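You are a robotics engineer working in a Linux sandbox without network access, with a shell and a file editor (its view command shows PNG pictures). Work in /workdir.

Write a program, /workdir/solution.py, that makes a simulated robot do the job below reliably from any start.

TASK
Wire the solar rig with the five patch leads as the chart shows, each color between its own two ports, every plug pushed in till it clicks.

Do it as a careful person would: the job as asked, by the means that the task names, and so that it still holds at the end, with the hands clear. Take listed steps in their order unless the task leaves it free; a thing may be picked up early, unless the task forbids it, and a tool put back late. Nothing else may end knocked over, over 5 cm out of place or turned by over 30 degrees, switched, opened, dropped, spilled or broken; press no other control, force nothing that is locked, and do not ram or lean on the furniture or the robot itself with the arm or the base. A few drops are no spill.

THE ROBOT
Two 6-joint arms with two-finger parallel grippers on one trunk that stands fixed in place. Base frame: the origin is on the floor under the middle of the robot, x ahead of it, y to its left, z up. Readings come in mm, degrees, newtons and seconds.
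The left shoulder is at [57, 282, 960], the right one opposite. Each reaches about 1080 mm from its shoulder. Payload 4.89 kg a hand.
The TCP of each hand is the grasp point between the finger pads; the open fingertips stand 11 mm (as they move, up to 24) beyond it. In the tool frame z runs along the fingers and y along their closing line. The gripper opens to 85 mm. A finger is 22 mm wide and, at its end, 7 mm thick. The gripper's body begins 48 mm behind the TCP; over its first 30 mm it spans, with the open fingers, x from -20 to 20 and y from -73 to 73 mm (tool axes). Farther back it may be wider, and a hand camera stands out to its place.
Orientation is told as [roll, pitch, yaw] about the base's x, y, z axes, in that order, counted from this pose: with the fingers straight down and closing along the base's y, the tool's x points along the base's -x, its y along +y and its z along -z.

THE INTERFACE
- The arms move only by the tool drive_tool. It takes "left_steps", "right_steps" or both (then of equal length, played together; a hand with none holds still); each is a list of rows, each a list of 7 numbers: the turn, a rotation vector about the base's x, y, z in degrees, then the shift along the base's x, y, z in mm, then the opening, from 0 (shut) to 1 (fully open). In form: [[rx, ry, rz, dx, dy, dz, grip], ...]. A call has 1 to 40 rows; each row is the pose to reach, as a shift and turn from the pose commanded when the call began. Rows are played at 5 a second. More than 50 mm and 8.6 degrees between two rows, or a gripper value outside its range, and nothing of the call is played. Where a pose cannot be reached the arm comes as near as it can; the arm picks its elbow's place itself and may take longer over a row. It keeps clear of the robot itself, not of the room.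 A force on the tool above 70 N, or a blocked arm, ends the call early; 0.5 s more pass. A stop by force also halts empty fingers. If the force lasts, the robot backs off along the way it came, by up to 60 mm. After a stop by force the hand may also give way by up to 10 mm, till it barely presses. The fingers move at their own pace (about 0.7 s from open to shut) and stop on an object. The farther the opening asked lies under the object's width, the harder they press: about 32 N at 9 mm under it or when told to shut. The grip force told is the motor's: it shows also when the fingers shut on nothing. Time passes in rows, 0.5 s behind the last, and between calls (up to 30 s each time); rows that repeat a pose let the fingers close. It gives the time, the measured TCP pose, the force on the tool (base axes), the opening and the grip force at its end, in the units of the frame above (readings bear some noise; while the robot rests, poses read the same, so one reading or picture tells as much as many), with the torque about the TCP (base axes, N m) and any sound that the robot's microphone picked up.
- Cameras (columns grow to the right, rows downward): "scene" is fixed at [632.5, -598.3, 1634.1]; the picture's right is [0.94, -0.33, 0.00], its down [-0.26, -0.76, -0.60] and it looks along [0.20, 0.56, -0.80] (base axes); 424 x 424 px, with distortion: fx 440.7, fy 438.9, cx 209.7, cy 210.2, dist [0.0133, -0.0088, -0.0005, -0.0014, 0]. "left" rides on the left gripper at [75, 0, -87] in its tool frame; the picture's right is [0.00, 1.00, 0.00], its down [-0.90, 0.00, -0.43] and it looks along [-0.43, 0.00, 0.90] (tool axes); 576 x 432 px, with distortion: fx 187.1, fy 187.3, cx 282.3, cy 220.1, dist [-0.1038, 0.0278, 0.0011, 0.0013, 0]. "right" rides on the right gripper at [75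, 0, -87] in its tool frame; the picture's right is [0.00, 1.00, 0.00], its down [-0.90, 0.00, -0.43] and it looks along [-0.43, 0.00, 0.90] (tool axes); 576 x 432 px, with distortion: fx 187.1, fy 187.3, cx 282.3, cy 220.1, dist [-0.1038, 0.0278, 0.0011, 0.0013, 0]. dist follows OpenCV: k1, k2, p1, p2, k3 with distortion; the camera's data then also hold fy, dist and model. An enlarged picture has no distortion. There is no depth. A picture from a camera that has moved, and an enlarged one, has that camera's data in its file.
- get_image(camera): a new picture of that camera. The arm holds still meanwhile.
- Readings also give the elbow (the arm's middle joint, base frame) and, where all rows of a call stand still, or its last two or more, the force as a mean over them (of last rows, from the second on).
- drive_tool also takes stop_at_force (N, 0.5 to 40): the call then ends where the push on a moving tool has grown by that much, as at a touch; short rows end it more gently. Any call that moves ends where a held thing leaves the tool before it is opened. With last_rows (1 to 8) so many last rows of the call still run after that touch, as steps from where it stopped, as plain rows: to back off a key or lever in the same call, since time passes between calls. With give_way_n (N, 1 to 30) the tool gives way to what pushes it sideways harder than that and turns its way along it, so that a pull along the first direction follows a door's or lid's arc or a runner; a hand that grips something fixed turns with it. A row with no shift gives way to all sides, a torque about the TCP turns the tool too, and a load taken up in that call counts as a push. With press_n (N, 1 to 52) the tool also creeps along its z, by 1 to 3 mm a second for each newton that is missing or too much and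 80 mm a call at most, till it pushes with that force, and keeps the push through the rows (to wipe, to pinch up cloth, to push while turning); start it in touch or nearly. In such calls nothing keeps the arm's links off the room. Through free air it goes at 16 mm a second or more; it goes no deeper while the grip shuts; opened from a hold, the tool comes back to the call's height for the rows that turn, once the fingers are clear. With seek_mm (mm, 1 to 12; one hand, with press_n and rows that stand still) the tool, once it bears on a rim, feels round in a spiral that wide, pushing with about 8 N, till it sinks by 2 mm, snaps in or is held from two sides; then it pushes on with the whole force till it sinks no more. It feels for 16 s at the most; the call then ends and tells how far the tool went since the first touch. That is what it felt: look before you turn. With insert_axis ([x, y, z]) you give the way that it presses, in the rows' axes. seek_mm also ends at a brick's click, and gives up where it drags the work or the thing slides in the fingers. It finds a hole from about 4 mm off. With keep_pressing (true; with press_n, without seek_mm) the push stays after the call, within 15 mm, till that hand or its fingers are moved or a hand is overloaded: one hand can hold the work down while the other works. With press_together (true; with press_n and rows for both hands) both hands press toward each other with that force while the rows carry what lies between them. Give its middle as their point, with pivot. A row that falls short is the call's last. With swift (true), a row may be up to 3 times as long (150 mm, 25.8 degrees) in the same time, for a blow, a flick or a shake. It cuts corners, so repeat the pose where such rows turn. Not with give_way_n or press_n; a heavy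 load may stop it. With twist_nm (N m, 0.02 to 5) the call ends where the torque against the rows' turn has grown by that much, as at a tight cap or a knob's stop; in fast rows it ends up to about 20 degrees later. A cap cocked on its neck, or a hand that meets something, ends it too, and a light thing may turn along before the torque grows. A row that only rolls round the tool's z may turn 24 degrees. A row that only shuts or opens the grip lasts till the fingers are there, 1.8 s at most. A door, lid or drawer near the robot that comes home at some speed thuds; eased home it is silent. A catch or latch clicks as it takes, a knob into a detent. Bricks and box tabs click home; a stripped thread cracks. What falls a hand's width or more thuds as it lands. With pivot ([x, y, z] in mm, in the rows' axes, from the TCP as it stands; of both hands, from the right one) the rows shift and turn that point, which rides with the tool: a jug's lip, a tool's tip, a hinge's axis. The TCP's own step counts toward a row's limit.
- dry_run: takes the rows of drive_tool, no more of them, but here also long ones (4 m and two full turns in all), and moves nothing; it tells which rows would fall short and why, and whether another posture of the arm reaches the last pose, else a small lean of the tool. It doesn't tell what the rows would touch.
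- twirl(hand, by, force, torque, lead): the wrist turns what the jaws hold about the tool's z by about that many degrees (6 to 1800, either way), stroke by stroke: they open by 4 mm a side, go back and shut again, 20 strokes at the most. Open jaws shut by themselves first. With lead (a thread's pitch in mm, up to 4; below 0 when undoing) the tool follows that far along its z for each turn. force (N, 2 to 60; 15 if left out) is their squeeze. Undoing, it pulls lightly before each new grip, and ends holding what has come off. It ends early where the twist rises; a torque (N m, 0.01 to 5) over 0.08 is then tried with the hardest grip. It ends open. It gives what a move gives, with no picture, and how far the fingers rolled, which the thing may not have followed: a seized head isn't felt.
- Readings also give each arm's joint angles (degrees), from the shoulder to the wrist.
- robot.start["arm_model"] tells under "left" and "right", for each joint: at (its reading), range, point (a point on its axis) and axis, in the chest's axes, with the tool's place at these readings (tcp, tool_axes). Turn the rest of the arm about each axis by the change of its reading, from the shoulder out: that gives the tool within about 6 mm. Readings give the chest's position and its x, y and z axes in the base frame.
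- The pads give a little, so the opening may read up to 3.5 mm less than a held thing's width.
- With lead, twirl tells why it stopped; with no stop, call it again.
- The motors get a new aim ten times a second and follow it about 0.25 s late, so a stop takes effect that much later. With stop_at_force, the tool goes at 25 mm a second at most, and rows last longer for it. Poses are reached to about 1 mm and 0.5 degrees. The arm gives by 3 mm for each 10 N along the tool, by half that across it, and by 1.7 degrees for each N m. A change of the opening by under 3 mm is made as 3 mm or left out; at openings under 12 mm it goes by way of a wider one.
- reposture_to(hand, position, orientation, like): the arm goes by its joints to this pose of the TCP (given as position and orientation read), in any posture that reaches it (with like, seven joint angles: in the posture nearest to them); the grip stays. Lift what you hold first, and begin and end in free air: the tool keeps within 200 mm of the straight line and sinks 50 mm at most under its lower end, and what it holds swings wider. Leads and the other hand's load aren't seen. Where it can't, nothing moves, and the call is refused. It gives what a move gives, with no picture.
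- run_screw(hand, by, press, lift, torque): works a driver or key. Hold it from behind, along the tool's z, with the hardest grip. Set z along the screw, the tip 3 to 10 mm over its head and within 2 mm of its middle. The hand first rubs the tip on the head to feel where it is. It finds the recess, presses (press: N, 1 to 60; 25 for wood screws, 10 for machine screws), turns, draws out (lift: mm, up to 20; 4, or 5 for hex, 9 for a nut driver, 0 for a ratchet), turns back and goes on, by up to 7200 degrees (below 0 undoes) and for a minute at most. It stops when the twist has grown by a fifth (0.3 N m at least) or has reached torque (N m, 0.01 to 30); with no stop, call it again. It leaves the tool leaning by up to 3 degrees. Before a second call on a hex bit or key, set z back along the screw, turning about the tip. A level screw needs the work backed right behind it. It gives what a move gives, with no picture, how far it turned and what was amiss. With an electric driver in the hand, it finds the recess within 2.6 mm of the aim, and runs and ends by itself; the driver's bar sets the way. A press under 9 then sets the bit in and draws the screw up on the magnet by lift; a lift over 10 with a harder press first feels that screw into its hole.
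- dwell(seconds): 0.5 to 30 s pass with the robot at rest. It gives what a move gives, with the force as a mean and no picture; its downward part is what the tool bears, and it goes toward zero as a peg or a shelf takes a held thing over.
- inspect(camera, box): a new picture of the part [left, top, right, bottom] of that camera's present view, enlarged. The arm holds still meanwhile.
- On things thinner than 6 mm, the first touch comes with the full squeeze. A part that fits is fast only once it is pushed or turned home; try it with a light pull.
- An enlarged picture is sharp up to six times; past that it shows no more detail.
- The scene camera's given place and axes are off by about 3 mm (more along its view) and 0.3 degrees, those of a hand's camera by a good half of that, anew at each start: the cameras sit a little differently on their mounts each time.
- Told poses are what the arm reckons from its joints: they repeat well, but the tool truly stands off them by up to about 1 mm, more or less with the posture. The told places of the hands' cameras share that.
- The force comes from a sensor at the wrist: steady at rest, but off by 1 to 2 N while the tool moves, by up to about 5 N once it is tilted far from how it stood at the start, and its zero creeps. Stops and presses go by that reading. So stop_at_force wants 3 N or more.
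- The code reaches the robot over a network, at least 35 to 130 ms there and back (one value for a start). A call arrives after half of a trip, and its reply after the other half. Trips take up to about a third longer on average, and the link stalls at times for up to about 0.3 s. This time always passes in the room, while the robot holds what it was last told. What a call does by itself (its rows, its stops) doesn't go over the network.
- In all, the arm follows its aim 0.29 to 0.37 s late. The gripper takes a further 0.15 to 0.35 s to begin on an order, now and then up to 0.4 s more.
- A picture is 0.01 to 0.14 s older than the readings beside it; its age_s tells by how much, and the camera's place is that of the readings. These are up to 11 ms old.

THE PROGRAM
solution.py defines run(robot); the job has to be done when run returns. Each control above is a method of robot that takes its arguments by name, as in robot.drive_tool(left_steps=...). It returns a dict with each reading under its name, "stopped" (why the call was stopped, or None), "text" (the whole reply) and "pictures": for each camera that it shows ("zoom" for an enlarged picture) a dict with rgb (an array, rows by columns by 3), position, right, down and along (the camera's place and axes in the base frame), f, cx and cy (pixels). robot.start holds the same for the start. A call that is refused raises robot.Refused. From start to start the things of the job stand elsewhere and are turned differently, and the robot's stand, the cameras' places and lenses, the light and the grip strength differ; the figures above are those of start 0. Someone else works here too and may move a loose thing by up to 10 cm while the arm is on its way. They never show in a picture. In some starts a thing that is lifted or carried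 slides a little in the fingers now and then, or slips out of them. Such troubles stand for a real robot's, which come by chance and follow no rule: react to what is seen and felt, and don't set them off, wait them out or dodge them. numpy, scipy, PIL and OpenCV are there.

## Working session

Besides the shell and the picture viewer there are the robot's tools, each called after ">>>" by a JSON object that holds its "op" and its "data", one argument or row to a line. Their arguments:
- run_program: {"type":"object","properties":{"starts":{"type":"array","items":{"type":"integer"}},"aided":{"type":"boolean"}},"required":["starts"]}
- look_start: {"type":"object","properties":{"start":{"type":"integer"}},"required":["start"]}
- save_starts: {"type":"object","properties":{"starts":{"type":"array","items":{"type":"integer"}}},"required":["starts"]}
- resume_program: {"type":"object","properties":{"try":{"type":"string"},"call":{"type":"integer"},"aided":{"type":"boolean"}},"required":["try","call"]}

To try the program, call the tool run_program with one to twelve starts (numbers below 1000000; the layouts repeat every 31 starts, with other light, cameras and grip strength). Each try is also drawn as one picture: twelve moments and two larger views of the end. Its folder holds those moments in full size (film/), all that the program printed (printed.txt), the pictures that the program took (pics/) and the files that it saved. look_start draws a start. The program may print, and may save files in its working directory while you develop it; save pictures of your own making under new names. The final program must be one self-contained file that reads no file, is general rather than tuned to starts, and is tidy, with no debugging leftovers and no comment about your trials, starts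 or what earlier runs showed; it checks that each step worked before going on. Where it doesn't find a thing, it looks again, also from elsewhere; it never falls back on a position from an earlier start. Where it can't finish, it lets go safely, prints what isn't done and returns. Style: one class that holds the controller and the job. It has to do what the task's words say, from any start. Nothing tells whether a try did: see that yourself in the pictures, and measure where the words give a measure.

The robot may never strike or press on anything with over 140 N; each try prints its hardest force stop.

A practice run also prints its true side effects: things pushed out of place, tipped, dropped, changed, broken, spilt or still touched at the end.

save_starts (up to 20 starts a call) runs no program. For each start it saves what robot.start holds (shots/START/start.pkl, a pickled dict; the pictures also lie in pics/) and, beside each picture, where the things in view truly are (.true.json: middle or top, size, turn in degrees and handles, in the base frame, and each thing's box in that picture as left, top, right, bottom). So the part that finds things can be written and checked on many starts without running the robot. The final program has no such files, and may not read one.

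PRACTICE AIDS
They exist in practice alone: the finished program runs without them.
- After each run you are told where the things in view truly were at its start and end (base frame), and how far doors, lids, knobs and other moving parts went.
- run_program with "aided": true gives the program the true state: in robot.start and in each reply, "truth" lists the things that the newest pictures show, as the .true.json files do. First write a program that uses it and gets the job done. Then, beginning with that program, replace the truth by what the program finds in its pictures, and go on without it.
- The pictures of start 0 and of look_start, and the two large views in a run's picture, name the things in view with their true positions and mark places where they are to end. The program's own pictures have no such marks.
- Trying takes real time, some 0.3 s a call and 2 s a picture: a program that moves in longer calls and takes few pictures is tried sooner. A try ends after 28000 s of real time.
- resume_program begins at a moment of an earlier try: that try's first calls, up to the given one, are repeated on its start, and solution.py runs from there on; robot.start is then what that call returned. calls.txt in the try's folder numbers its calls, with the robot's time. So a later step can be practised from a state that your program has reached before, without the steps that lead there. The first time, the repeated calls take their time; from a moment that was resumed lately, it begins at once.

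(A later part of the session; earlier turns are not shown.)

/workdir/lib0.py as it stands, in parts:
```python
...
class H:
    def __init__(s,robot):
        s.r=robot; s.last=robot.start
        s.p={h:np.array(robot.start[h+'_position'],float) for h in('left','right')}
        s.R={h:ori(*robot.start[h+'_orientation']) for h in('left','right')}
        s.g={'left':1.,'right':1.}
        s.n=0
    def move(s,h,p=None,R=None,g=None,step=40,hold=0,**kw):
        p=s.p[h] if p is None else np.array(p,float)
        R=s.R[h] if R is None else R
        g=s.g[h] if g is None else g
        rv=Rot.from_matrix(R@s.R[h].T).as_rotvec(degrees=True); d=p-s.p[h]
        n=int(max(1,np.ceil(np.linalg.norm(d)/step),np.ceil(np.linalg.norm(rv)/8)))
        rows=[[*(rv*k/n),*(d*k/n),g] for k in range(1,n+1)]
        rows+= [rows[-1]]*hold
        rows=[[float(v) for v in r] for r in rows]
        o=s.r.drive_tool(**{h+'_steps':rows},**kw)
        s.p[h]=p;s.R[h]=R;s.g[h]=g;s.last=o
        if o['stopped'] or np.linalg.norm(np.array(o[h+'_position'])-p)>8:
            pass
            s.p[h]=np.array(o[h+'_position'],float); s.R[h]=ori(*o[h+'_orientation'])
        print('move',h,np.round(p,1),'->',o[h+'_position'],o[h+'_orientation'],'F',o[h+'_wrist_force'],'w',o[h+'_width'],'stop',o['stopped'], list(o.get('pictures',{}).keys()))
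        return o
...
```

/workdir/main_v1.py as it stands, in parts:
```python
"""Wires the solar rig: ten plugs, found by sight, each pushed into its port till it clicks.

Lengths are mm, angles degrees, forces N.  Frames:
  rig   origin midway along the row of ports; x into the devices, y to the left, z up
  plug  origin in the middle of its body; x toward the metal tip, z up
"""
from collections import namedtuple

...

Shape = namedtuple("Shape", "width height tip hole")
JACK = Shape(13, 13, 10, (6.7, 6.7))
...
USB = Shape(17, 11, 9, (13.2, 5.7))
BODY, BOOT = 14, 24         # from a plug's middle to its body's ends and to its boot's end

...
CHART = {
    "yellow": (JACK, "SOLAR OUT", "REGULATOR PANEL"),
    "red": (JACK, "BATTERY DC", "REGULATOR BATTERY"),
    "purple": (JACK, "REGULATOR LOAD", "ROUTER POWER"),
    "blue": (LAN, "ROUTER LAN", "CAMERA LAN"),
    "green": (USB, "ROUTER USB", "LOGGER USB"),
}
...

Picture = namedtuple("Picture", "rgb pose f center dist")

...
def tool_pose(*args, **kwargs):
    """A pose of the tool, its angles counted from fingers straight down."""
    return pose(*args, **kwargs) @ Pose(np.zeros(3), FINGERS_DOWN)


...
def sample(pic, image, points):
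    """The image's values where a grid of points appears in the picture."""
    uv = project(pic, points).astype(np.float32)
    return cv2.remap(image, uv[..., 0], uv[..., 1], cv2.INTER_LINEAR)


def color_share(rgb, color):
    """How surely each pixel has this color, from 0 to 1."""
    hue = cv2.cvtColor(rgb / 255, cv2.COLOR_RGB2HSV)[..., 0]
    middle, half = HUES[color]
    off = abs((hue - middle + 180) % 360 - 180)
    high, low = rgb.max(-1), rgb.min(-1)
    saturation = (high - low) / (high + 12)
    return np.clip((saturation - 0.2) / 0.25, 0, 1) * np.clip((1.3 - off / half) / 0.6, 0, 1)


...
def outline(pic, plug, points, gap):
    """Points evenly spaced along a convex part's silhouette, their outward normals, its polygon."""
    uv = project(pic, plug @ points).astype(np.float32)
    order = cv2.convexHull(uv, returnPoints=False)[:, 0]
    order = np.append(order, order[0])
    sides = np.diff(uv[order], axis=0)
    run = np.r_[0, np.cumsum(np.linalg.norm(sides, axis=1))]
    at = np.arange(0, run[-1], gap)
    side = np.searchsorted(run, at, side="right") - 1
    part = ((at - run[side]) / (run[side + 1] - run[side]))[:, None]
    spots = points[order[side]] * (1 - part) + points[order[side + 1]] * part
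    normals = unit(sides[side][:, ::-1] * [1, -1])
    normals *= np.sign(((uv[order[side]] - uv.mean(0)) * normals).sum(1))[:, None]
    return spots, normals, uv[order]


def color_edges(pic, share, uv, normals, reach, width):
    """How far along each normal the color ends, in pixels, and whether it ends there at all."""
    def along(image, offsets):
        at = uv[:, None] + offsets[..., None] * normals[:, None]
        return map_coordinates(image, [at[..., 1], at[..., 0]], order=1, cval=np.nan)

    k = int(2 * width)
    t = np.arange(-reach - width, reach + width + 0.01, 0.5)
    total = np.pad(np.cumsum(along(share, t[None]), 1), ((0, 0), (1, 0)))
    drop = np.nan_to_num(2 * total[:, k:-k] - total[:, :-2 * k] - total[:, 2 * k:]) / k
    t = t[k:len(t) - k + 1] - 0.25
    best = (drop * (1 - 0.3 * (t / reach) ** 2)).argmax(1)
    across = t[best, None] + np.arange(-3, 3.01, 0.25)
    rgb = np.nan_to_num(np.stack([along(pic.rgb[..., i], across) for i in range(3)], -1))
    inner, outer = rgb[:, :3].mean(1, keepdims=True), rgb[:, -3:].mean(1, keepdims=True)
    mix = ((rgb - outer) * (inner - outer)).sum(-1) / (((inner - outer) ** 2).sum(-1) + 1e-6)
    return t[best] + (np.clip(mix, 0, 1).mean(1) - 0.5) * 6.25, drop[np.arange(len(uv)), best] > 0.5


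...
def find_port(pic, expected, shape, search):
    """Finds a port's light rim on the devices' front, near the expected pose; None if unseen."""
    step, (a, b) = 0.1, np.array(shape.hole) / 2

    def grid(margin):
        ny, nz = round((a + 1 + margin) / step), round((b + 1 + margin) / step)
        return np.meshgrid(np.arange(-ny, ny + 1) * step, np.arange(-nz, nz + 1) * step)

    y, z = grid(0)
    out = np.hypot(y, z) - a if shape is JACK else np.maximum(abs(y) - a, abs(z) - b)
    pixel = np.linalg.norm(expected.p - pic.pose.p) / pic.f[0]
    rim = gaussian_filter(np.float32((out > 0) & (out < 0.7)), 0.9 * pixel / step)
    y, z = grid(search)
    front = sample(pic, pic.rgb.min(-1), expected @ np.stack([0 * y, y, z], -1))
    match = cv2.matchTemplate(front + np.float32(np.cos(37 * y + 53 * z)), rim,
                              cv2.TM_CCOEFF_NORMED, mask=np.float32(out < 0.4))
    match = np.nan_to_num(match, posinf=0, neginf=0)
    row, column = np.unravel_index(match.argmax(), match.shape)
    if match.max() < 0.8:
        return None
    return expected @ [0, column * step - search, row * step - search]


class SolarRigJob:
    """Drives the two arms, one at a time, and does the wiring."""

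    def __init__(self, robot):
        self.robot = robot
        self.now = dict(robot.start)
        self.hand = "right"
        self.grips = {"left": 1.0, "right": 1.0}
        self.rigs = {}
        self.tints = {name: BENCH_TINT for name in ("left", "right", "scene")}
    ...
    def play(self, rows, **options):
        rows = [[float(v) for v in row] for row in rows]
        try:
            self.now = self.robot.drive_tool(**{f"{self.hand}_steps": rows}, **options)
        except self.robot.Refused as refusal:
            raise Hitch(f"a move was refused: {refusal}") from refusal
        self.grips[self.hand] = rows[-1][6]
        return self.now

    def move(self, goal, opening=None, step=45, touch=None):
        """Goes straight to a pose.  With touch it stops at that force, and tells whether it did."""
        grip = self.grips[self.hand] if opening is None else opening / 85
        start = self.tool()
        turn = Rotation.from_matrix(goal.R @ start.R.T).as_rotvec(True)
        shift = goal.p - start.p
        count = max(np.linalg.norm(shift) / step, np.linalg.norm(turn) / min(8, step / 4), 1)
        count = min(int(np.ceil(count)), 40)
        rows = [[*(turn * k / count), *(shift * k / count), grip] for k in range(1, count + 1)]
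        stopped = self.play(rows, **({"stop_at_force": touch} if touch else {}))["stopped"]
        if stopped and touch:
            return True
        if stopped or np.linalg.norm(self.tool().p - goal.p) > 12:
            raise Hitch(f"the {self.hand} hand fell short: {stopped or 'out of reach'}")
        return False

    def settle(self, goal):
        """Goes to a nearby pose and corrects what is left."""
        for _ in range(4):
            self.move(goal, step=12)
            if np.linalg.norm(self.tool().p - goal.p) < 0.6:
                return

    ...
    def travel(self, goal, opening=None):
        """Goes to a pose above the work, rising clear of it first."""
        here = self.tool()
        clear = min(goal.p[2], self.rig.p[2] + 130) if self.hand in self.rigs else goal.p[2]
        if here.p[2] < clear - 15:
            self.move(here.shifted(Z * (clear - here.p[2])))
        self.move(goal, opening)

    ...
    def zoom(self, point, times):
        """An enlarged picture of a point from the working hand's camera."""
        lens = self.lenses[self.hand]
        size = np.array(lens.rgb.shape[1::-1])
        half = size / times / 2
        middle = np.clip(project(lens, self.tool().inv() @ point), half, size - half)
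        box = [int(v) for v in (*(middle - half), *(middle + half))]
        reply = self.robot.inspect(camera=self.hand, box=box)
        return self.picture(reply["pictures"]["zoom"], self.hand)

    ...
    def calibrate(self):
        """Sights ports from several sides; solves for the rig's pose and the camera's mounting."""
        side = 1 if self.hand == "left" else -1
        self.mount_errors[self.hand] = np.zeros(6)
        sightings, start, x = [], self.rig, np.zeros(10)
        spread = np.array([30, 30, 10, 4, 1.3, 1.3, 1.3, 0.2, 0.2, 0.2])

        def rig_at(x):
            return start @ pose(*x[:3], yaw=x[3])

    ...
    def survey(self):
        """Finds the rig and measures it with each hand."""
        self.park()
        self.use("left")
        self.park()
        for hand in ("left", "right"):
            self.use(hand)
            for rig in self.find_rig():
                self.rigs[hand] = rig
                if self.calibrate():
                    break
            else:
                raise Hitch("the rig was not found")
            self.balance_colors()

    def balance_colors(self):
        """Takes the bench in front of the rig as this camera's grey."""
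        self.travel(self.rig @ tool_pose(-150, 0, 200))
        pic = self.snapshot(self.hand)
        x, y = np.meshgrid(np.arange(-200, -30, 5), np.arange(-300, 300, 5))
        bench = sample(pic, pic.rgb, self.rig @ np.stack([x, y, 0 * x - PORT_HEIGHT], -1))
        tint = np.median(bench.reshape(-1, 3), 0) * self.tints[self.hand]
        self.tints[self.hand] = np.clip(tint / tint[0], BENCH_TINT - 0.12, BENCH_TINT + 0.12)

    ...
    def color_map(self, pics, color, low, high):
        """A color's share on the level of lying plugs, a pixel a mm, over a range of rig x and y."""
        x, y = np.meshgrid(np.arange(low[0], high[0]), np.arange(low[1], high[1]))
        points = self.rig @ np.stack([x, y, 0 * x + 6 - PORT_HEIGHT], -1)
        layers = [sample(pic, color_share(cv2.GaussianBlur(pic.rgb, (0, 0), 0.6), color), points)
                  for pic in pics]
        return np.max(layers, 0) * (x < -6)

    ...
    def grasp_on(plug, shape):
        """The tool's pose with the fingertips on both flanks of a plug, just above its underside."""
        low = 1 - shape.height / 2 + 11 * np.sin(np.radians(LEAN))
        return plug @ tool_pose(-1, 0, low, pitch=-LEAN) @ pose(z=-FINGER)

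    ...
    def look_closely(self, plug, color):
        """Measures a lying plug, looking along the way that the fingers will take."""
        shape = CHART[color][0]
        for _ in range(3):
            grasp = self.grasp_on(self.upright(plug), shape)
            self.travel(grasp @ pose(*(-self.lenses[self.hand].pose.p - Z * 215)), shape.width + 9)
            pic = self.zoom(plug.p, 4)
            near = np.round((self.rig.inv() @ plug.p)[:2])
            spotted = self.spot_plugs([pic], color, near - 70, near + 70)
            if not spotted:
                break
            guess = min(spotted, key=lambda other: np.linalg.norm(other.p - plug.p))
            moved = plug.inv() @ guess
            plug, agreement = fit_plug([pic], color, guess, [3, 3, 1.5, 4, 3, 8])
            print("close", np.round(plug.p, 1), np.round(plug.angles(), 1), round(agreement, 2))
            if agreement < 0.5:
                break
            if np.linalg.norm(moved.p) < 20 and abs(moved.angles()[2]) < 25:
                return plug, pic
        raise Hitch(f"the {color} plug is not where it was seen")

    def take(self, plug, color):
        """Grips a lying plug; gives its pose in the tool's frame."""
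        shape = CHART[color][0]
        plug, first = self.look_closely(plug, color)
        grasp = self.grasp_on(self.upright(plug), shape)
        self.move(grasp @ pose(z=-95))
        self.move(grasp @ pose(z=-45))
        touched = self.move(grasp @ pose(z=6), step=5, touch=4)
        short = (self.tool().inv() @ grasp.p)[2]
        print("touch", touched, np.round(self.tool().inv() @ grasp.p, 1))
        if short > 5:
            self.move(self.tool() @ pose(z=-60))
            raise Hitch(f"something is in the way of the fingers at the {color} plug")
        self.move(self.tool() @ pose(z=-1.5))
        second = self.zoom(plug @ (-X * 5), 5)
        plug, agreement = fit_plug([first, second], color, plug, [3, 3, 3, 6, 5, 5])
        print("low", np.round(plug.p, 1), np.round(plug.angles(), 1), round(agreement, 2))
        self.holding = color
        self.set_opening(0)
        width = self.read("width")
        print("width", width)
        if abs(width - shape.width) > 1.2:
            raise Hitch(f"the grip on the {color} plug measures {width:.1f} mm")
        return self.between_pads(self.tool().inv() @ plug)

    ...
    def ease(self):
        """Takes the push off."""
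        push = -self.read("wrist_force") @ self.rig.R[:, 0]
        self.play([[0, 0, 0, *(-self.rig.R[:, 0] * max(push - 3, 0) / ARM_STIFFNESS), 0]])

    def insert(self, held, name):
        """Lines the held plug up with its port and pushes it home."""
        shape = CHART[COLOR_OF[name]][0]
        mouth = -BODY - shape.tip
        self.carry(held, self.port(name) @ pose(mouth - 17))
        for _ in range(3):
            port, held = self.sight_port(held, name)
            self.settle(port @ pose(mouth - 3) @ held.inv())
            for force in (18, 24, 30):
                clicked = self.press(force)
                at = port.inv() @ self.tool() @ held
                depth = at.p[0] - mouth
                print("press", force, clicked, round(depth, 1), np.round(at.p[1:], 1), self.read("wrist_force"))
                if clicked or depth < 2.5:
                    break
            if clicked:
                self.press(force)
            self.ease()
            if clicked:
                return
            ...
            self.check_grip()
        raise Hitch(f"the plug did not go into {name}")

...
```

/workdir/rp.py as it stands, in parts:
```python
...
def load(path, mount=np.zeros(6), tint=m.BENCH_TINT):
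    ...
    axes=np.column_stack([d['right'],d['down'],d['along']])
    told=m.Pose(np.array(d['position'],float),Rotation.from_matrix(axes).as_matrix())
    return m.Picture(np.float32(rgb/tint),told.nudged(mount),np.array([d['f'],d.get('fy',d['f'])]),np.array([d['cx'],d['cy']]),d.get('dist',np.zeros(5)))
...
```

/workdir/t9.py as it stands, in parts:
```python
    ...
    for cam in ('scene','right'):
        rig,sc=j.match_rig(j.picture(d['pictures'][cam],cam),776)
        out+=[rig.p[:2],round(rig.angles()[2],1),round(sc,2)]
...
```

```bash
cd /workdir && cp main.py main_v2.py && cat > main.py <<'EOF'
"""Wires the solar rig: ten plugs, found by sight, each pushed into its port till it clicks.

Lengths are mm, angles degrees, forces N.  Poses are 4 x 4 matrices, in these frames:
  rig   origin midway along the row of ports; x into the devices, y to the left, z up
  plug  origin in the middle of its body; x toward the metal tip, z up
A step that does not work out raises RuntimeError; the job then lets go and looks again.
"""
from collections import namedtuple

import cv2
import numpy as np
from numpy.linalg import inv, norm
from scipy.ndimage import distance_transform_edt, gaussian_filter, map_coordinates
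from scipy.optimize import least_squares
from scipy.spatial.transform import Rotation

Picture = namedtuple("Picture", "rgb pose f center dist")
Shape = namedtuple("Shape", "width height tip hole")
Job = namedtuple("Job", "plug port covered")

JACK = Shape(13, 13, 10, (6.7, 6.7))
LAN = Shape(15, 13, 13, (12.9, 9.2))
USB = Shape(17, 11, 9, (13.2, 5.7))
BODY, BOOT = 14, 24         # from a plug's middle to its body's ends and to its boot's end
CORD = 4                    # a cord's thickness

# The chart: each color's kind of plug and its two ports, the left one first.
CHART = {
    "yellow": (JACK, "SOLAR OUT", "REGULATOR PANEL"),
    "red": (JACK, "BATTERY DC", "REGULATOR BATTERY"),
    "purple": (JACK, "REGULATOR LOAD", "ROUTER POWER"),
    "blue": (LAN, "ROUTER LAN", "CAMERA LAN"),
    "green": (USB, "ROUTER USB", "LOGGER USB"),
}
SHAPE_OF = {color: row[0] for color, row in CHART.items()}
COLOR_OF = {port: color for color, row in CHART.items() for port in row[1:]}

# The rig: where the ports lie along it, and the colored fronts by which it is found.
PORT_Y = {"SOLAR OUT": 350, "BATTERY DC": 245, "REGULATOR PANEL": 150, "REGULATOR BATTERY": 100,
          "REGULATOR LOAD": 50, "ROUTER POWER": -50, "ROUTER LAN": -100, "ROUTER USB": -150,
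          "CAMERA LAN": -245, "LOGGER USB": -350}
PORT_HEIGHT = 36
RIG_HALF_LENGTH = 390
FRONTS = {"blue": (209, 281), "green": (26, 174), "orange": (-384, -316)}

# Middle and half width of each hue, with the bench taken as grey.
HUES = {"yellow": (54, 15), "red": (357, 17), "purple": (264, 19), "blue": (223, 19),
        "green": (142, 30), "orange": (26, 14)}
BENCH_TINT = np.array([1.0, 0.95, 0.83])

SIDES = {"left": 1, "right": -1}
FINGER = 24                 # from the TCP to the tips of nearly shut fingers
LEAN = 12                   # the hand leans back by this, to stay clear of the devices
ARM_STIFFNESS = 3.6         # N per mm
MAX_SETBACKS = 7            # a port is given up after so many failed tries
X, Y, Z = np.eye(3)
P, R = np.s_[:3, 3], np.s_[:3, :3]      # a pose's place and its axes


def dbg(*items):
    with open("log.txt", "a") as file:
        print(*[np.round(v, 1 if np.ndim(v) else 2) if isinstance(v, (float, np.ndarray, np.floating)) else v for v in items], file=file)


# -------------------------------------------------------------------- geometry

def frame(place, axes):
    matrix = np.eye(4)
    matrix[P], matrix[R] = place, axes
    return matrix


def pose(x=0.0, y=0.0, z=0.0, roll=0.0, pitch=0.0, yaw=0.0):
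    return frame([x, y, z], Rotation.from_euler("xyz", [roll, pitch, yaw], True).as_matrix())


def tool_pose(*args, **kwargs):
    """A pose of the tool, its angles counted from fingers straight down."""
    return pose(*args, **kwargs) @ pose(pitch=180)


def shifted(start, by):
    return frame(start[P] + by, start[R])


def nudged(start, x):
    """A pose shifted by x[:3] and turned by the rotation vector x[3:], in its own axes."""
    return start @ frame(x[:3], Rotation.from_rotvec(x[3:], True).as_matrix())


def angles(matrix):
    return Rotation.from_matrix(matrix[R]).as_euler("xyz", True)


def apply(matrix, points):
    return matrix[P] + np.asarray(points, float) @ matrix[R].T


def unit(v):
    return v / norm(v, axis=-1, keepdims=True)


def cone(x0, r0, x1, r1):
    t = np.linspace(0, 2 * np.pi, 40, endpoint=False)
    return np.concatenate([np.stack([np.full(40, x), r * np.cos(t), r * np.sin(t)], -1)
                           for x, r in ((x0, r0), (x1, r1))])


def plug_hulls(shape):
    """Surface points of a plug's convex parts: rounded body, boot and the start of the cord."""
    a, b = np.meshgrid(*[np.linspace(0, np.pi / 2, 7)] * 2)
    corner = 3 * np.stack([np.cos(a) * np.cos(b), np.cos(a) * np.sin(b), np.sin(a)], -1)
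    corner = corner.reshape(-1, 3) + [BODY - 3, shape.width / 2 - 3, shape.height / 2 - 3]
    body = [corner * [i, j, k] for i in (-1, 1) for j in (-1, 1) for k in (-1, 1)]
    return (np.concatenate(body), cone(-BODY, 4.5, -BOOT, 3.0),
            cone(-BOOT, CORD / 2, -BOOT - 12, CORD / 2))


# -------------------------------------------------------------------- vision

def project(pic, points):
    local = apply(inv(pic.pose), points)
    depth = np.maximum(local[..., 2], 1.0)
    x, y = np.clip(local[..., 0] / depth, -3, 3), np.clip(local[..., 1] / depth, -3, 3)
    k1, k2, p1, p2, k3 = pic.dist
    r2 = x * x + y * y
    gain = 1 + r2 * (k1 + r2 * (k2 + r2 * k3))
    bent = [x * gain + 2 * p1 * x * y + p2 * (r2 + 2 * x * x),
            y * gain + p1 * (r2 + 2 * y * y) + 2 * p2 * x * y]
    return np.stack(bent, -1) * pic.f + pic.center


def sample(pic, image, points):
    """The image's values where a grid of points appears in the picture."""
    uv = project(pic, points).astype(np.float32)
    return cv2.remap(image, uv[..., 0], uv[..., 1], cv2.INTER_LINEAR)


def color_share(rgb, color):
    """How surely each pixel has this color, from 0 to 1."""
    rgb = cv2.GaussianBlur(rgb, (0, 0), 0.65)
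    hue = cv2.cvtColor(rgb / 255, cv2.COLOR_RGB2HSV)[..., 0]
    middle, half = HUES[color]
    off = abs((hue - middle + 180) % 360 - 180)
    high, low = rgb.max(-1), rgb.min(-1)
    saturation = (high - low) / (high + 12)
    return np.clip((saturation - 0.2) / 0.25, 0, 1) * np.clip((1.3 - off / half) / 0.6, 0, 1)


def match_rig(pic, height):
    """The rig's pose that lays its colored fronts best on the picture, and how well."""
    probes = {}
    for color, (right, left) in FRONTS.items():
        ys = np.linspace(right + 6, left - 6, 5)
        on = [(0, y, z) for y in ys for z in (-27, -12)]
        off = [(-14, y, -PORT_HEIGHT) for y in ys]
        off += [(-2, y, -30) for y in (right - 14, left + 14) for _ in range(2)]
        probes[color] = np.array(on), np.array(off)
    shares = {color: color_share(pic.rgb, color) for color in FRONTS}
    best, score = np.array([850.0, 0, 0]), 0
    for span, step, blur in ((240, 12, 2.4), (21, 3, 1.0)):
        shifts = np.arange(-span, span + 1, step)
        xs, ys = np.meshgrid(best[0] + shifts, best[1] + shifts)
        places = np.stack([xs, ys, 0 * xs + height], -1).reshape(-1, 1, 3)
        soft = {color: cv2.GaussianBlur(share, (0, 0), blur) for color, share in shares.items()}
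        results = []
        for yaw in best[2] + shifts / 6:
            scores = sum(sign * sample(pic, soft[color], places + apply(pose(yaw=yaw), points))
                         for color in probes for sign, points in zip((1, -1), probes[color][:1]))
            scores = 0
            for color, (on, off) in probes.items():
                for sign, points in ((1, on), (-1, off)):
                    spots = places + apply(pose(yaw=yaw), points)
                    scores = scores + sign * sample(pic, soft[color], spots).mean(1) / len(probes)
            results.append((scores.max(), *places[scores.argmax(), 0, :2], yaw))
        score, *best = max(results)
    return pose(best[0], best[1], height, yaw=best[2]), score


def find_port(pic, expected, shape, search):
    """Finds a port's light rim on the devices' front, near the expected pose; None if unseen."""
    step, (a, b) = 0.1, np.array(shape.hole) / 2

    def grid(margin):
        ny, nz = round((a + 1 + margin) / step), round((b + 1 + margin) / step)
        return np.meshgrid(np.arange(-ny, ny + 1) * step, np.arange(-nz, nz + 1) * step)

    y, z = grid(0)
    out = np.hypot(y, z) - a if shape is JACK else np.maximum(abs(y) - a, abs(z) - b)
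    pixel = norm(expected[P] - pic.pose[P]) / pic.f[0]
    rim = gaussian_filter(np.float32((out > 0) & (out < 0.7)), 0.9 * pixel / step)
    y, z = grid(search)
    front = sample(pic, pic.rgb.min(-1), apply(expected, np.stack([0 * y, y, z], -1)))
    grain = np.float32(np.cos(37 * y + 53 * z))     # keeps a blank front from matching
    match = cv2.matchTemplate(front + grain, rim, cv2.TM_CCOEFF_NORMED, mask=np.float32(out < 0.4))
    match = np.nan_to_num(match, posinf=0, neginf=0)
    row, column = np.unravel_index(match.argmax(), match.shape)
    if match.max() < 0.8:
        return None
    return apply(expected, [0, column * step - search, row * step - search])


def outline(pic, plug, points, gap):
    """Points evenly spaced along a convex part's silhouette, their outward normals, its polygon."""
    uv = project(pic, apply(plug, points)).astype(np.float32)
    order = cv2.convexHull(uv, returnPoints=False)[:, 0]
    order = np.append(order, order[0])
    sides = np.diff(uv[order], axis=0)
    run = np.r_[0, np.cumsum(norm(sides, axis=1))]
    at = np.arange(0, run[-1] - 1e-3, gap)
    side = np.searchsorted(run, at, side="right") - 1
    part = ((at - run[side]) / (run[side + 1] - run[side]))[:, None]
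    spots = points[order[side]] * (1 - part) + points[order[side + 1]] * part
    normals = unit(sides[side][:, ::-1] * [1, -1])
    normals *= np.sign(((uv[order[side]] - uv.mean(0)) * normals).sum(1))[:, None]
    return spots, normals, uv[order]


def color_edges(pic, share, uv, normals, reach, width):
    """How far along each normal the color ends, in pixels, and whether it ends there at all."""
    def along(image, offsets):
        at = uv[:, None] + offsets[..., None] * normals[:, None]
        return map_coordinates(image, [at[..., 1], at[..., 0]], order=1, cval=np.nan)

    k = int(2 * width)
    t = np.arange(-reach - width, reach + width + 0.01, 0.5)
    total = np.pad(np.cumsum(along(share, t[None]), 1), ((0, 0), (1, 0)))
    drop = np.nan_to_num(2 * total[:, k:-k] - total[:, :-2 * k] - total[:, 2 * k:]) / k
    t = t[k:len(t) - k + 1] - 0.25
    best = (drop * (1 - 0.3 * (t / reach) ** 2)).argmax(1)
    across = t[best, None] + np.arange(-3, 3.01, 0.25)
    rgb = np.nan_to_num(np.stack([along(pic.rgb[..., i], across) for i in range(3)], -1))
    inner, outer = rgb[:, :3].mean(1, keepdims=True), rgb[:, -3:].mean(1, keepdims=True)
    mix = ((rgb - outer) * (inner - outer)).sum(-1) / (((inner - outer) ** 2).sum(-1) + 1e-6)
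    return t[best] + (np.clip(mix, 0, 1).mean(1) - 0.5) * 6.25, drop[np.arange(len(uv)), best] > 0.5


def fit_plug(pic, color, guess, spread, held=False):
    """Fits a plug's outline to a picture; gives its pose and the part of the outline that agrees.

    spread is the doubt in the guess along and about its axes.  The flanks of a held plug are
    left out, since the pads mirror its color.
    """
    hulls, share = plug_hulls(SHAPE_OF[color]), color_share(pic.rgb, color)
    scale = pic.f[0] / max(apply(inv(pic.pose), guess[P])[2], 30)
    x, spread = np.zeros(6), np.asarray(spread, float)
    for reach in (3, 3, 1.5, 0.7, 0.4):
        plug = nudged(guess, x)
        parts = [outline(pic, plug, hull, gap * scale) for hull, gap in zip(hulls, (0.6, 0.3, 9))]
        spots, normals = [], []
        for part in parts[:2]:
            keep = np.all([[cv2.pointPolygonTest(other[2], tuple(uv), True) < -0.35 * scale
                            for uv in project(pic, apply(plug, part[0]))]
                           for other in parts if other is not part], 0)
            if held:
                keep &= (part[0][:, 0] < 3.2 - BODY) | (part[0][:, 0] > BODY - 2.4)
            spots.append(part[0][keep])
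            normals.append(part[1][keep])
        spots, normals = np.concatenate(spots), np.concatenate(normals)
        uv = project(pic, apply(plug, spots))
        offsets, found = color_edges(pic, share, uv, normals, max(reach * scale, 2),
                                     max(0.4 * scale, 2))
        edges = uv + offsets[:, None] * normals

        def misses(x):
            gaps = project(pic, apply(nudged(guess, x), spots)) - edges
            return (gaps * normals).sum(1)[found] / scale

        def costs(x):
            miss = misses(x) / (reach / 4)
            return np.r_[np.sign(miss) * np.sqrt(np.log1p(miss ** 2)) * reach / 1.2, x / spread]

        x = least_squares(costs, x, x_scale=spread, max_nfev=25).x
    return nudged(guess, x), (abs(misses(x)) < 0.3).sum() / max(len(spots), 1)


def merge_fits(pics, plugs):
    """One pose from fits in several pictures, each of them trusted least along its line of sight."""
    rays = [unit(plug[P] - pic.pose[P]) for pic, plug in zip(pics, plugs)]
    weights = [np.eye(3) - 0.92 * np.outer(ray, ray) for ray in rays]
    place = inv(sum(weights)) @ sum(weight @ plug[P] for weight, plug in zip(weights, plugs))
    return frame(place, Rotation.from_matrix([plug[R] for plug in plugs]).mean().as_matrix())


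def trace_cord(share, start, heading, length):
    """Follows a cord on a map of its color, bridging gaps; gives a point for every 5 mm."""
    turns = np.radians([-20, -12, -5, 0, 5, 12, 20])
    soft = cv2.GaussianBlur(np.float32(share), (0, 0), 1.2)
    paths, headings, scores = np.array([[start]], float), np.radians([heading]), np.zeros(1)
    for _ in range(length // 5):
        parents = np.repeat(np.arange(len(paths)), len(turns))
        headings = (headings[:, None] + turns).ravel()
        ends = paths[parents, -1] + 5 * np.stack([np.cos(headings), np.sin(headings)], -1)
        scores = (scores[:, None] - 1.5 * turns ** 2).ravel()
        scores += map_coordinates(soft, ends.T[::-1], order=1)
        order = np.argsort(-scores)
        cells = np.round(np.c_[ends / 1.5, headings / 0.15])[order]
        keep = order[np.sort(np.unique(cells, axis=0, return_index=True)[1])[:300]]
        paths = np.concatenate([paths[parents[keep]], ends[keep, None]], 1)
        headings, scores = headings[keep], scores[keep]
    return paths[0]


class SolarRigJob:
    """Drives the two arms, one at a time, and does the wiring."""

    def __init__(self, robot):
        self.robot = robot
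        self.now = dict(robot.start)
        self.hand = "right"
        self.grips = dict.fromkeys(SIDES, 1.0)
        self.tints = dict.fromkeys((*SIDES, "scene"), BENCH_TINT)
        self.mount_errors = dict.fromkeys(self.tints, np.zeros(6))
        self.lenses = {}            # each hand's camera, in its tool's frame
        for hand in SIDES:
            told = self.picture(robot.start["pictures"][hand], hand)
            self.lenses[hand] = told._replace(pose=inv(self.tool(hand)) @ told.pose)
        self.rigs = {}              # the rig's pose as each hand has measured it
        self.seated = set()         # the ports whose plugs have clicked
        self.setbacks = dict.fromkeys(PORT_Y, 0)
        self.holding = None         # the color in the fingers
        self.held = None            # the held plug's pose in the tool's frame ...
        self.held_looks = None      # ... and the same as the camera alone makes it out
        self.clicked = False

    # ---------------------------------------------------------------- arms

    def read(self, name, hand=None):
        return np.array(self.now[f"{hand or self.hand}_{name}"], float)

    def tool(self, hand=None):
        return tool_pose(*self.read("position", hand), *self.read("orientation", hand))

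    @property
    def rig(self):
        return self.rigs[self.hand]

    def on_rig(self, point):
        return apply(inv(self.rig), point)

    def port(self, name):
        return self.rig @ pose(y=PORT_Y[name])

    def offset(self, goal, hand=None):
        """The turn and the shift that bring a tool to a pose."""
        here = self.tool(hand)
        return np.r_[Rotation.from_matrix(goal[R] @ here[R].T).as_rotvec(True), goal[P] - here[P]]

    def play(self, steps, opening=None, **options):
        """Plays turns and shifts with the working hand; gives why it was stopped, if it was."""
        grip = self.grips[self.hand] if opening is None else opening / 85
        rows = [[*map(float, step), grip] for step in steps]
        try:
            self.now = self.robot.drive_tool(**{f"{self.hand}_steps": rows}, **options)
        except self.robot.Refused as refusal:
            raise RuntimeError(f"a move was refused: {refusal}") from refusal
        self.grips[self.hand] = grip
        self.clicked |= any(sound in str(self.now.get("heard")) for sound in ("snap", "click"))
        if self.now.get("heard") or (self.now["stopped"] and options.get("stop_at_force") != 4): dbg("   heard/stopped", self.now["clock"], self.now.get("heard"), self.now["stopped"])
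        return self.now["stopped"]

    def reaches(self, hand, goals):
        """Whether a hand can go through these poses."""
        rows = [[*self.offset(goal, hand).tolist(), 1.0] for goal in goals]
        try:
            return "fall short" not in self.robot.dry_run(**{f"{hand}_steps": rows})["text"]
        except self.robot.Refused:
            return False

    def steps_to(self, goal, step):
        way = self.offset(goal)
        count = max(norm(way[3:]) / step, norm(way[:3]) / min(8, step / 4), 1)
        return np.linspace(0, way, min(int(np.ceil(count)), 40) + 1)[1:]

    def move(self, goal, opening=None, step=45, limit=None):
        """Goes straight to a pose; with a limit, slowly and against no more than that force."""
        options = {"stop_at_force": limit} if limit else {}
        stopped = self.play(self.steps_to(goal, step), opening, **options)
        if stopped or norm(self.tool()[P] - goal[P]) > 12:
            raise RuntimeError(f"the {self.hand} hand fell short: {stopped or 'out of reach'}")

    def feel(self, goal):
        """Goes toward a pose till the hand touches something."""
        self.play(self.steps_to(goal, 5), stop_at_force=4)

    def settle(self, goal):
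        """Goes to a nearby pose and corrects what is left."""
        for _ in range(4):
            self.move(goal, step=12)
            if norm(self.tool()[P] - goal[P]) < 0.6:
                return

    def set_opening(self, opening):
        self.play(np.zeros((2, 6)), opening)

    def travel(self, goal, opening=None):
        """Goes to a pose above the work, rising clear of it first."""
        here = self.tool()
        clear = min(goal[2, 3], self.rig[2, 3] + 130) if self.hand in self.rigs else goal[2, 3]
        if here[2, 3] < clear - 15:
            self.move(shifted(here, Z * (clear - here[2, 3])))
        self.move(goal, opening)

    def park(self):
        self.travel(tool_pose(470, 560 * SIDES[self.hand], 1100))

    def use(self, hand):
        if hand != self.hand:
            self.park()
            self.hand = hand

    # ---------------------------------------------------------------- cameras

    def picture(self, data, camera):
        axes = np.column_stack([data["right"], data["down"], data["along"]])
        told = frame(data["position"], Rotation.from_matrix(axes).as_matrix())
        return Picture(np.float32(data["rgb"] / self.tints[camera]),
                       nudged(told, self.mount_errors[camera]),
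                       np.array([data["f"], data.get("fy", data["f"])]),
                       np.array([data["cx"], data["cy"]]), data.get("dist", np.zeros(5)))

    def snapshot(self, camera):
        return self.picture(self.robot.get_image(camera=camera)["pictures"][camera], camera)

    def zoom(self, point, times):
        """An enlarged picture of a point from the working hand's camera."""
        lens = self.lenses[self.hand]
        size = np.array(lens.rgb.shape[1::-1])
        half = size / times / 2
        middle = np.clip(project(lens, apply(inv(self.tool()), point)), half, size - half)
        box = [int(v) for v in (*(middle - half), *(middle + half))]
        reply = self.robot.inspect(camera=self.hand, box=box)
        return self.picture(reply["pictures"]["zoom"], self.hand)

    def view_of_ports(self, y, pitch, yaw=0.0):
        """A tool pose, turned so to the rig, that has this part of it straight before its camera."""
        ahead = apply(self.lenses[self.hand].pose, Z * 235)
        return self.rig @ tool_pose(y=y, pitch=pitch, yaw=yaw) @ pose(*-ahead)

    def hover(self, aim, distance, opening):
        """Brings the camera onto a tool pose's z axis, this far back; leans to stay in reach."""
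        for lean in (0, 8, 16, 24):
            view = aim @ pose(pitch=-lean) @ pose(*(-self.lenses[self.hand].pose[P] - Z * distance))
            if self.reaches(self.hand, [view]):
                return self.travel(view, opening)
        raise RuntimeError(f"the {self.hand} hand cannot get a look there")

    # ---------------------------------------------------------------- finding the rig

    def rough_rigs(self):
        """Rough poses of the rig, as seen from one place after another."""
        for x, y, z in ((600, 0, 1010), (520, 100, 1100), (660, -60, 960)):
            self.travel(tool_pose(x, y * SIDES[self.hand], z, pitch=-28), 85)
            for camera in (self.hand, "scene"):
                rig, score = match_rig(self.snapshot(camera), 776)
                dbg("rig", camera, rig[P], angles(rig)[2], score)
                if score > 0.55:
                    yield rig

    def calibrate(self, rough):
        """Sights ports from several sides; solves for the rig's pose and the camera's mounting."""
        side = SIDES[self.hand]
        self.rigs[self.hand], self.mount_errors[self.hand] = rough, np.zeros(6)
        sightings, x = [], np.zeros(10)
        spread = np.array([30, 30, 10, 4, 1.3, 1.3, 1.3, 0.2, 0.2, 0.2])

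        def rig_at(x):
            return rough @ pose(*x[:3], yaw=x[3])

        def costs(x):
            misses = [(project(pic._replace(pose=nudged(pic.pose, x[4:])), apply(rig_at(x), Y * y))
                       - uv) * 230 / pic.f for pic, y, uv in sightings]
            miss = np.concatenate(misses) / 0.4
            return np.r_[np.sign(miss) * np.sqrt(2 * np.log1p(miss ** 2 / 2)), x / spread]

        for y, pitch, yaw in ((0, -42, 0), (100, -40, 32), (100, -8, 0), (150, -40, -32),
                              (290, -40, -30), (290, -42, 15), (290, -8, 0)):
            view = self.view_of_ports(y * side, pitch, yaw * side)
            if not self.reaches(self.hand, [view]):
                continue
            self.travel(view, 85)
            pic = self.zoom(apply(self.rig, Y * y * side), 3)
            for name, port_y in PORT_Y.items():
                if abs(port_y - y * side) <= 100:
                    search = 5 if len(sightings) > 5 else 15
                    spot = find_port(pic, self.port(name), SHAPE_OF[COLOR_OF[name]], search)
                    if spot is not None:
                        sightings.append((pic, port_y, project(pic, spot)))
            if not sightings:
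                return False
            x = least_squares(costs, x, x_scale=spread).x
            self.rigs[self.hand] = rig_at(x)
        dbg("calib", self.hand, len(sightings), x, self.rig[P], angles(self.rig)[2], np.percentile(abs(costs(x)[:-len(x)]), [50, 90, 100]))
        if len(sightings) < 8 or np.median(abs(costs(x)[:-len(x)])) > 1.2:
            return False
        self.mount_errors[self.hand] = x[4:]
        return True

    def balance_colors(self):
        """Takes the bench in front of the rig as this camera's grey."""
        self.travel(self.rig @ tool_pose(-150, 40 * SIDES[self.hand], 200))
        pic = self.snapshot(self.hand)
        x, y = np.meshgrid(np.arange(-200, -30, 5), np.arange(-300, 300, 5))
        bench = sample(pic, pic.rgb, apply(self.rig, np.stack([x, y, 0 * x - PORT_HEIGHT], -1)))
        tint = np.median(bench.reshape(-1, 3), 0) * self.tints[self.hand]
        self.tints[self.hand] = np.clip(tint / tint[0], BENCH_TINT - 0.12, BENCH_TINT + 0.12)
        dbg("state", self.hand, repr((self.rig.tolist(), self.mount_errors[self.hand].tolist(), self.tints[self.hand].tolist())))

    def survey(self):
        """Finds the rig and measures it with each hand."""
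        self.use("left")
        self.park()
        for hand in SIDES:
            self.use(hand)
            if not any(self.calibrate(rough) for rough in self.rough_rigs()):
                raise RuntimeError("the rig was not found")
            self.balance_colors()

    # ---------------------------------------------------------------- finding plugs

    def color_map(self, pics, color, low, high):
        """A color's share on the level of lying plugs, a pixel a mm, over a range of rig x and y.

        The devices and the plugs that are already in are left out.
        """
        x, y = np.meshgrid(np.arange(low[0], high[0]), np.arange(low[1], high[1]))
        points = apply(self.rig, np.stack([x, y, 0 * x + 6 - PORT_HEIGHT], -1))
        layers = []
        for pic in pics:
            share = color_share(pic.rgb, color)
            for name in self.seated & set(CHART[color][1:]):
                uv = project(pic, apply(self.port(name), cone(0, 12, -BODY - BOOT, 9)))
                cv2.fillConvexPoly(share, cv2.convexHull(np.int32(uv)), 0)
            layers.append(sample(pic, share, points))
        return np.float32(np.max(layers, 0) * ((x < -4) | (abs(y) > RIG_HALF_LENGTH)))

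    def spot_plugs(self, pic, share, shape, low):
        """Poses of what looks like a lying plug on a color map, the likeliest first."""
        share = np.pad(share, 60)
        disk = np.float32(cv2.getStructuringElement(cv2.MORPH_ELLIPSE, (13, 13)))
        wide = np.float32(cv2.getStructuringElement(cv2.MORPH_ELLIPSE, (41, 41)))
        thick = cv2.filter2D(share, -1, disk / disk.sum())
        thick[cv2.filter2D(share, -1, wide / wide.sum()) > 0.6] = 0
        hulls, found = plug_hulls(shape), []
        for _ in range(12):
            row, column = np.unravel_index(thick.argmax(), thick.shape)
            if thick[row, column] < 0.55:
                break
            middle = np.array([column - 60 + low[0], row - 60 + low[1]])
            sight = np.r_[middle, 6 - PORT_HEIGHT] - self.on_rig(pic.pose[P])
            patch, results = share[row - 60:row + 61, column - 60:column + 61], []
            for yaw in range(-180, 180, 6):
                inside = np.zeros((85, 85), np.uint8)
                for hull in hulls:
                    points = apply(pose(yaw=yaw), hull)
                    flat = points[:, :2] - points[:, 2:] * sight[:2] / sight[2]
                    cv2.fillConvexPoly(inside, cv2.convexHull(np.int32((flat + 42) * 16)), 1, shift=4)
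                around = cv2.dilate(inside, np.ones((7, 7))) - inside
                weights = np.float32(inside / inside.sum() - around / around.sum())
                _, score, _, at = cv2.minMaxLoc(cv2.matchTemplate(patch, weights, cv2.TM_CCORR))
                results.append((score, *(middle + at - 18), yaw))
            found.append(max(results))
            cv2.circle(thick, (int(column), int(row)), 16, 0, -1)
        plugs = []
        for score, x, y, yaw in sorted(found, reverse=True):
            plug = self.rig @ pose(x, y, shape.height / 2 - PORT_HEIGHT, yaw=yaw)
            if score > 0.58 and all(norm(plug[P] - other[P]) > 14 for other in plugs):
                plugs.append(plug)
                dbg("   spot", shape.width, score, plug[P][:2], yaw)
        return plugs

    def follow_cord(self, maps, color, plug, low, length):
        """Points along a plug's cord in rig x and y, with the shares of its own and other colors."""
        local = inv(self.rig) @ plug
        start = apply(local, -BOOT * X)[:2] - low
        path = np.r_[np.linspace(local[:2, 3] - low, start, 6)[:-1],
                     trace_cord(maps[color], start, angles(local)[2] + 180, length)]
        fine = np.linspace(path[:-1], path[1:], 5, axis=1)[..., ::-1].T
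        shares = {name: map_coordinates(maps[name], fine, order=1) for name in maps}
        own = shares.pop(color).mean(0)
        return path[:-1] + low, own, np.max(list(shares.values()), (0, 1))

    def overview(self, x, y):
        """Looks over the bench from above a spot; gives each color's jobs."""
        self.travel(self.rig @ tool_pose(x, y * SIDES[self.hand], 260), 85)
        pics = [self.zoom(apply(self.rig, [-150, 260 * side, -PORT_HEIGHT]), 2) for side in (1, -1)]
        low, high = np.array([-340, -600]), np.array([50, 600])
        maps = {color: self.color_map(pics, color, low, high) for color in CHART}
        jobs = {}
        for color in CHART:
            ports = [name for name in CHART[color][1:] if name not in self.seated]
            plugs = self.spot_plugs(pics[0], maps[color], SHAPE_OF[color], low) if ports else []
            plugs = sorted(plugs[:len(ports)], key=lambda plug: -self.on_rig(plug[P])[1])
            if len(plugs) == 1:
                ports.sort(key=lambda name: norm(self.port(name)[P] - plugs[0][P]))
            covers = [self.follow_cord(maps, color, plug, low, 90)[2].max() > 0.5 for plug in plugs]
            jobs[color] = [Job(*job) for job in zip(plugs, ports, covers)]
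        return jobs

    def find_jobs(self):
        """A job for every loose plug; looks from other spots as long as some are not seen."""
        best = dict.fromkeys(CHART, [])
        for x, y in ((-125, 40), (-190, 220), (-190, -60), (-70, 130)):
            for color, jobs in self.overview(x, y).items():
                best[color] = max(best[color], jobs, key=len)
            if sum(map(len, best.values())) + len(self.seated) == len(PORT_Y):
                break
        return [job for jobs in best.values() for job in jobs
                if self.setbacks[job.port] < MAX_SETBACKS]

    def choose(self, jobs):
        """A plug that no other cord lies over, and whose own will not lie over other loose ones."""
        def cost(job):
            others = [apply(inv(self.port(job.port)), other.plug[P])
                      for other in jobs if other is not job]
            crowding = sum(np.exp(-(y / 30) ** 2) * (2 if x > -70 else 1) for x, y, _ in others)
            return crowding + job.covered + 3 * (self.setbacks[job.port] // 4) - PORT_Y[job.port] / 2000
        dbg("covered", [job.port for job in jobs if job.covered])
        return min(jobs, key=cost)

    # ---------------------------------------------------------------- taking a plug

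    @staticmethod
    def grasp_on(plug, shape):
        """The tool's pose with the fingertips on both flanks of a plug, just above its underside."""
        _, pitch, yaw = angles(plug)
        low = 1 - shape.height / 2 + 11 * np.sin(np.radians(LEAN))
        upright = pose(*plug[P], 0, np.clip(pitch, -8, 8), yaw)
        return upright @ tool_pose(-1, 0, low, pitch=-LEAN) @ pose(z=-FINGER)

    def look_closely(self, plug, color):
        """Measures a lying plug, looking along the way that the fingers will take."""
        shape = SHAPE_OF[color]
        for _ in range(3):
            self.hover(self.grasp_on(plug, shape), 215, shape.width + 9)
            pic = self.zoom(plug[P], 4)
            low = np.round(self.on_rig(plug[P])[:2]) - 70
            spotted = self.spot_plugs(pic, self.color_map([pic], color, low, low + 140), shape, low)
            if not spotted:
                break
            guess = min(spotted, key=lambda other: norm(other[P] - plug[P]))
            moved = inv(plug) @ guess
            plug, agreement = fit_plug(pic, color, guess, [3, 3, 1.5, 4, 3, 8])
            dbg("close", plug[P], angles(plug), agreement)
            if agreement < 0.5 or self.on_rig(plug[P])[2] > -10:
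                break
            if norm(moved[P]) < 20 and abs(angles(moved)[2]) < 25:
                return plug, pic
        raise RuntimeError(f"the {color} plug is not where it was seen")

    def reach_down(self, grasp, beyond):
        """Lowers the open fingers onto a grasp, and up to so much farther to feel for the bench."""
        near_devices = self.on_rig(grasp[P])[0] > -55
        self.move(grasp @ pose(z=-115), limit=8 if near_devices else None)
        self.move(grasp @ pose(z=-50), limit=8 if near_devices else None)
        self.feel(grasp @ pose(z=beyond))
        dbg("touch", apply(inv(self.tool()), grasp[P]))
        if norm(self.tool()[P] - grasp[P]) > 5 + max(0, (inv(grasp) @ self.tool())[2, 3]):
            raise RuntimeError("something is in the way of the fingers")

    def grip(self, plug, color):
        """Shuts the fingers on a plug, which they center and square, and notes how it is held."""
        self.holding = color
        self.set_opening(0)
        dbg("width", self.read("width"), self.read("gripper_force"))
        self.check_grip()
        local = inv(self.tool()) @ plug
        axis = unit(local[:3, 0] * [1, 0, 1])
        self.held = frame(local[P] * [1, 0, 1], np.column_stack([axis, Y, np.cross(axis, Y)]))

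    def check_grip(self):
        if abs(self.read("width") - SHAPE_OF[self.holding].width) > 1.5:
            raise RuntimeError(f"the {self.holding} plug is not held by its flanks")

    def sight_held(self, guess):
        """Sees the held plug; gives the picture and the plug's pose in the tool's frame."""
        pic = self.zoom(apply(self.tool() @ guess, X * 6), 5)
        plug, agreement = fit_plug(pic, self.holding, self.tool() @ guess, [3, 1, 3, 0.5, 6, 1], True)
        dbg("held", (inv(self.tool() @ guess) @ plug)[P], angles(inv(self.tool() @ guess) @ plug)[1], agreement)
        if agreement < 0.4:
            raise RuntimeError(f"the {self.holding} plug is not held straight")
        return pic, inv(self.tool()) @ plug

    def take(self, plug, color):
        """Picks out a lying plug and grips it."""
        plug, above = self.look_closely(plug, color)
        self.reach_down(self.grasp_on(plug, SHAPE_OF[color]), 7)
        self.move(self.tool() @ pose(z=-1.5))
        near = self.zoom(apply(plug, -X * 5), 5)
        again, agreement = fit_plug(near, color, plug, [3, 3, 3, 4, 3, 5])
        dbg("low", (inv(plug) @ again)[P], angles(again), agreement)
        if agreement < 0.4:
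            raise RuntimeError(f"the {color} plug is not between the fingers")
        self.grip(merge_fits([above, near], [plug, again]), color)
        self.held_looks = self.sight_held(self.held)[1]

    def draw_out(self, plug, color):
        """Frees a plug that cannot be gripped where it lies, by drawing its cord along."""
        middle = self.on_rig(apply(plug, -X * 90))
        self.hover(self.rig @ tool_pose(min(middle[0], -70), middle[1], -PORT_HEIGHT), 290, 22)
        pic = self.zoom(apply(self.rig, middle), 2)
        low = np.round(middle[:2]) - 160
        maps = {name: self.color_map([pic], name, low, low + 320) for name in CHART}
        path, own, _ = self.follow_cord(maps, color, plug, low, 170)
        others = np.max([maps[name] for name in CHART if name != color], 0)
        room = map_coordinates(distance_transform_edt(others < 0.4), (path - low).T[::-1], order=1)
        spots = [i for i in range(9, len(path) - 3) if own[i - 2:i + 2].min() > 0.6 and path[i, 0] < -60]
        if not spots:
            raise RuntimeError(f"no free stretch of the {color} cord is in sight")
        i = max(spots, key=lambda i: min(room[i - 2:i + 3].min(), 22) - 0.3 * i)
        onward = unit(path[i + 2] - path[i - 2])
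        yaw = (np.degrees(np.arctan2(onward[1], onward[0])) + 90) % 180 - 90
        grasp = self.rig @ tool_pose(*path[i], FINGER - PORT_HEIGHT, yaw=yaw)
        dbg("draw", i, path[i], onward, room[i])
        self.reach_down(grasp, 7)
        self.move(self.tool() @ pose(z=-1))
        self.holding = color
        self.set_opening(0)
        dbg("cord", self.read("width"))
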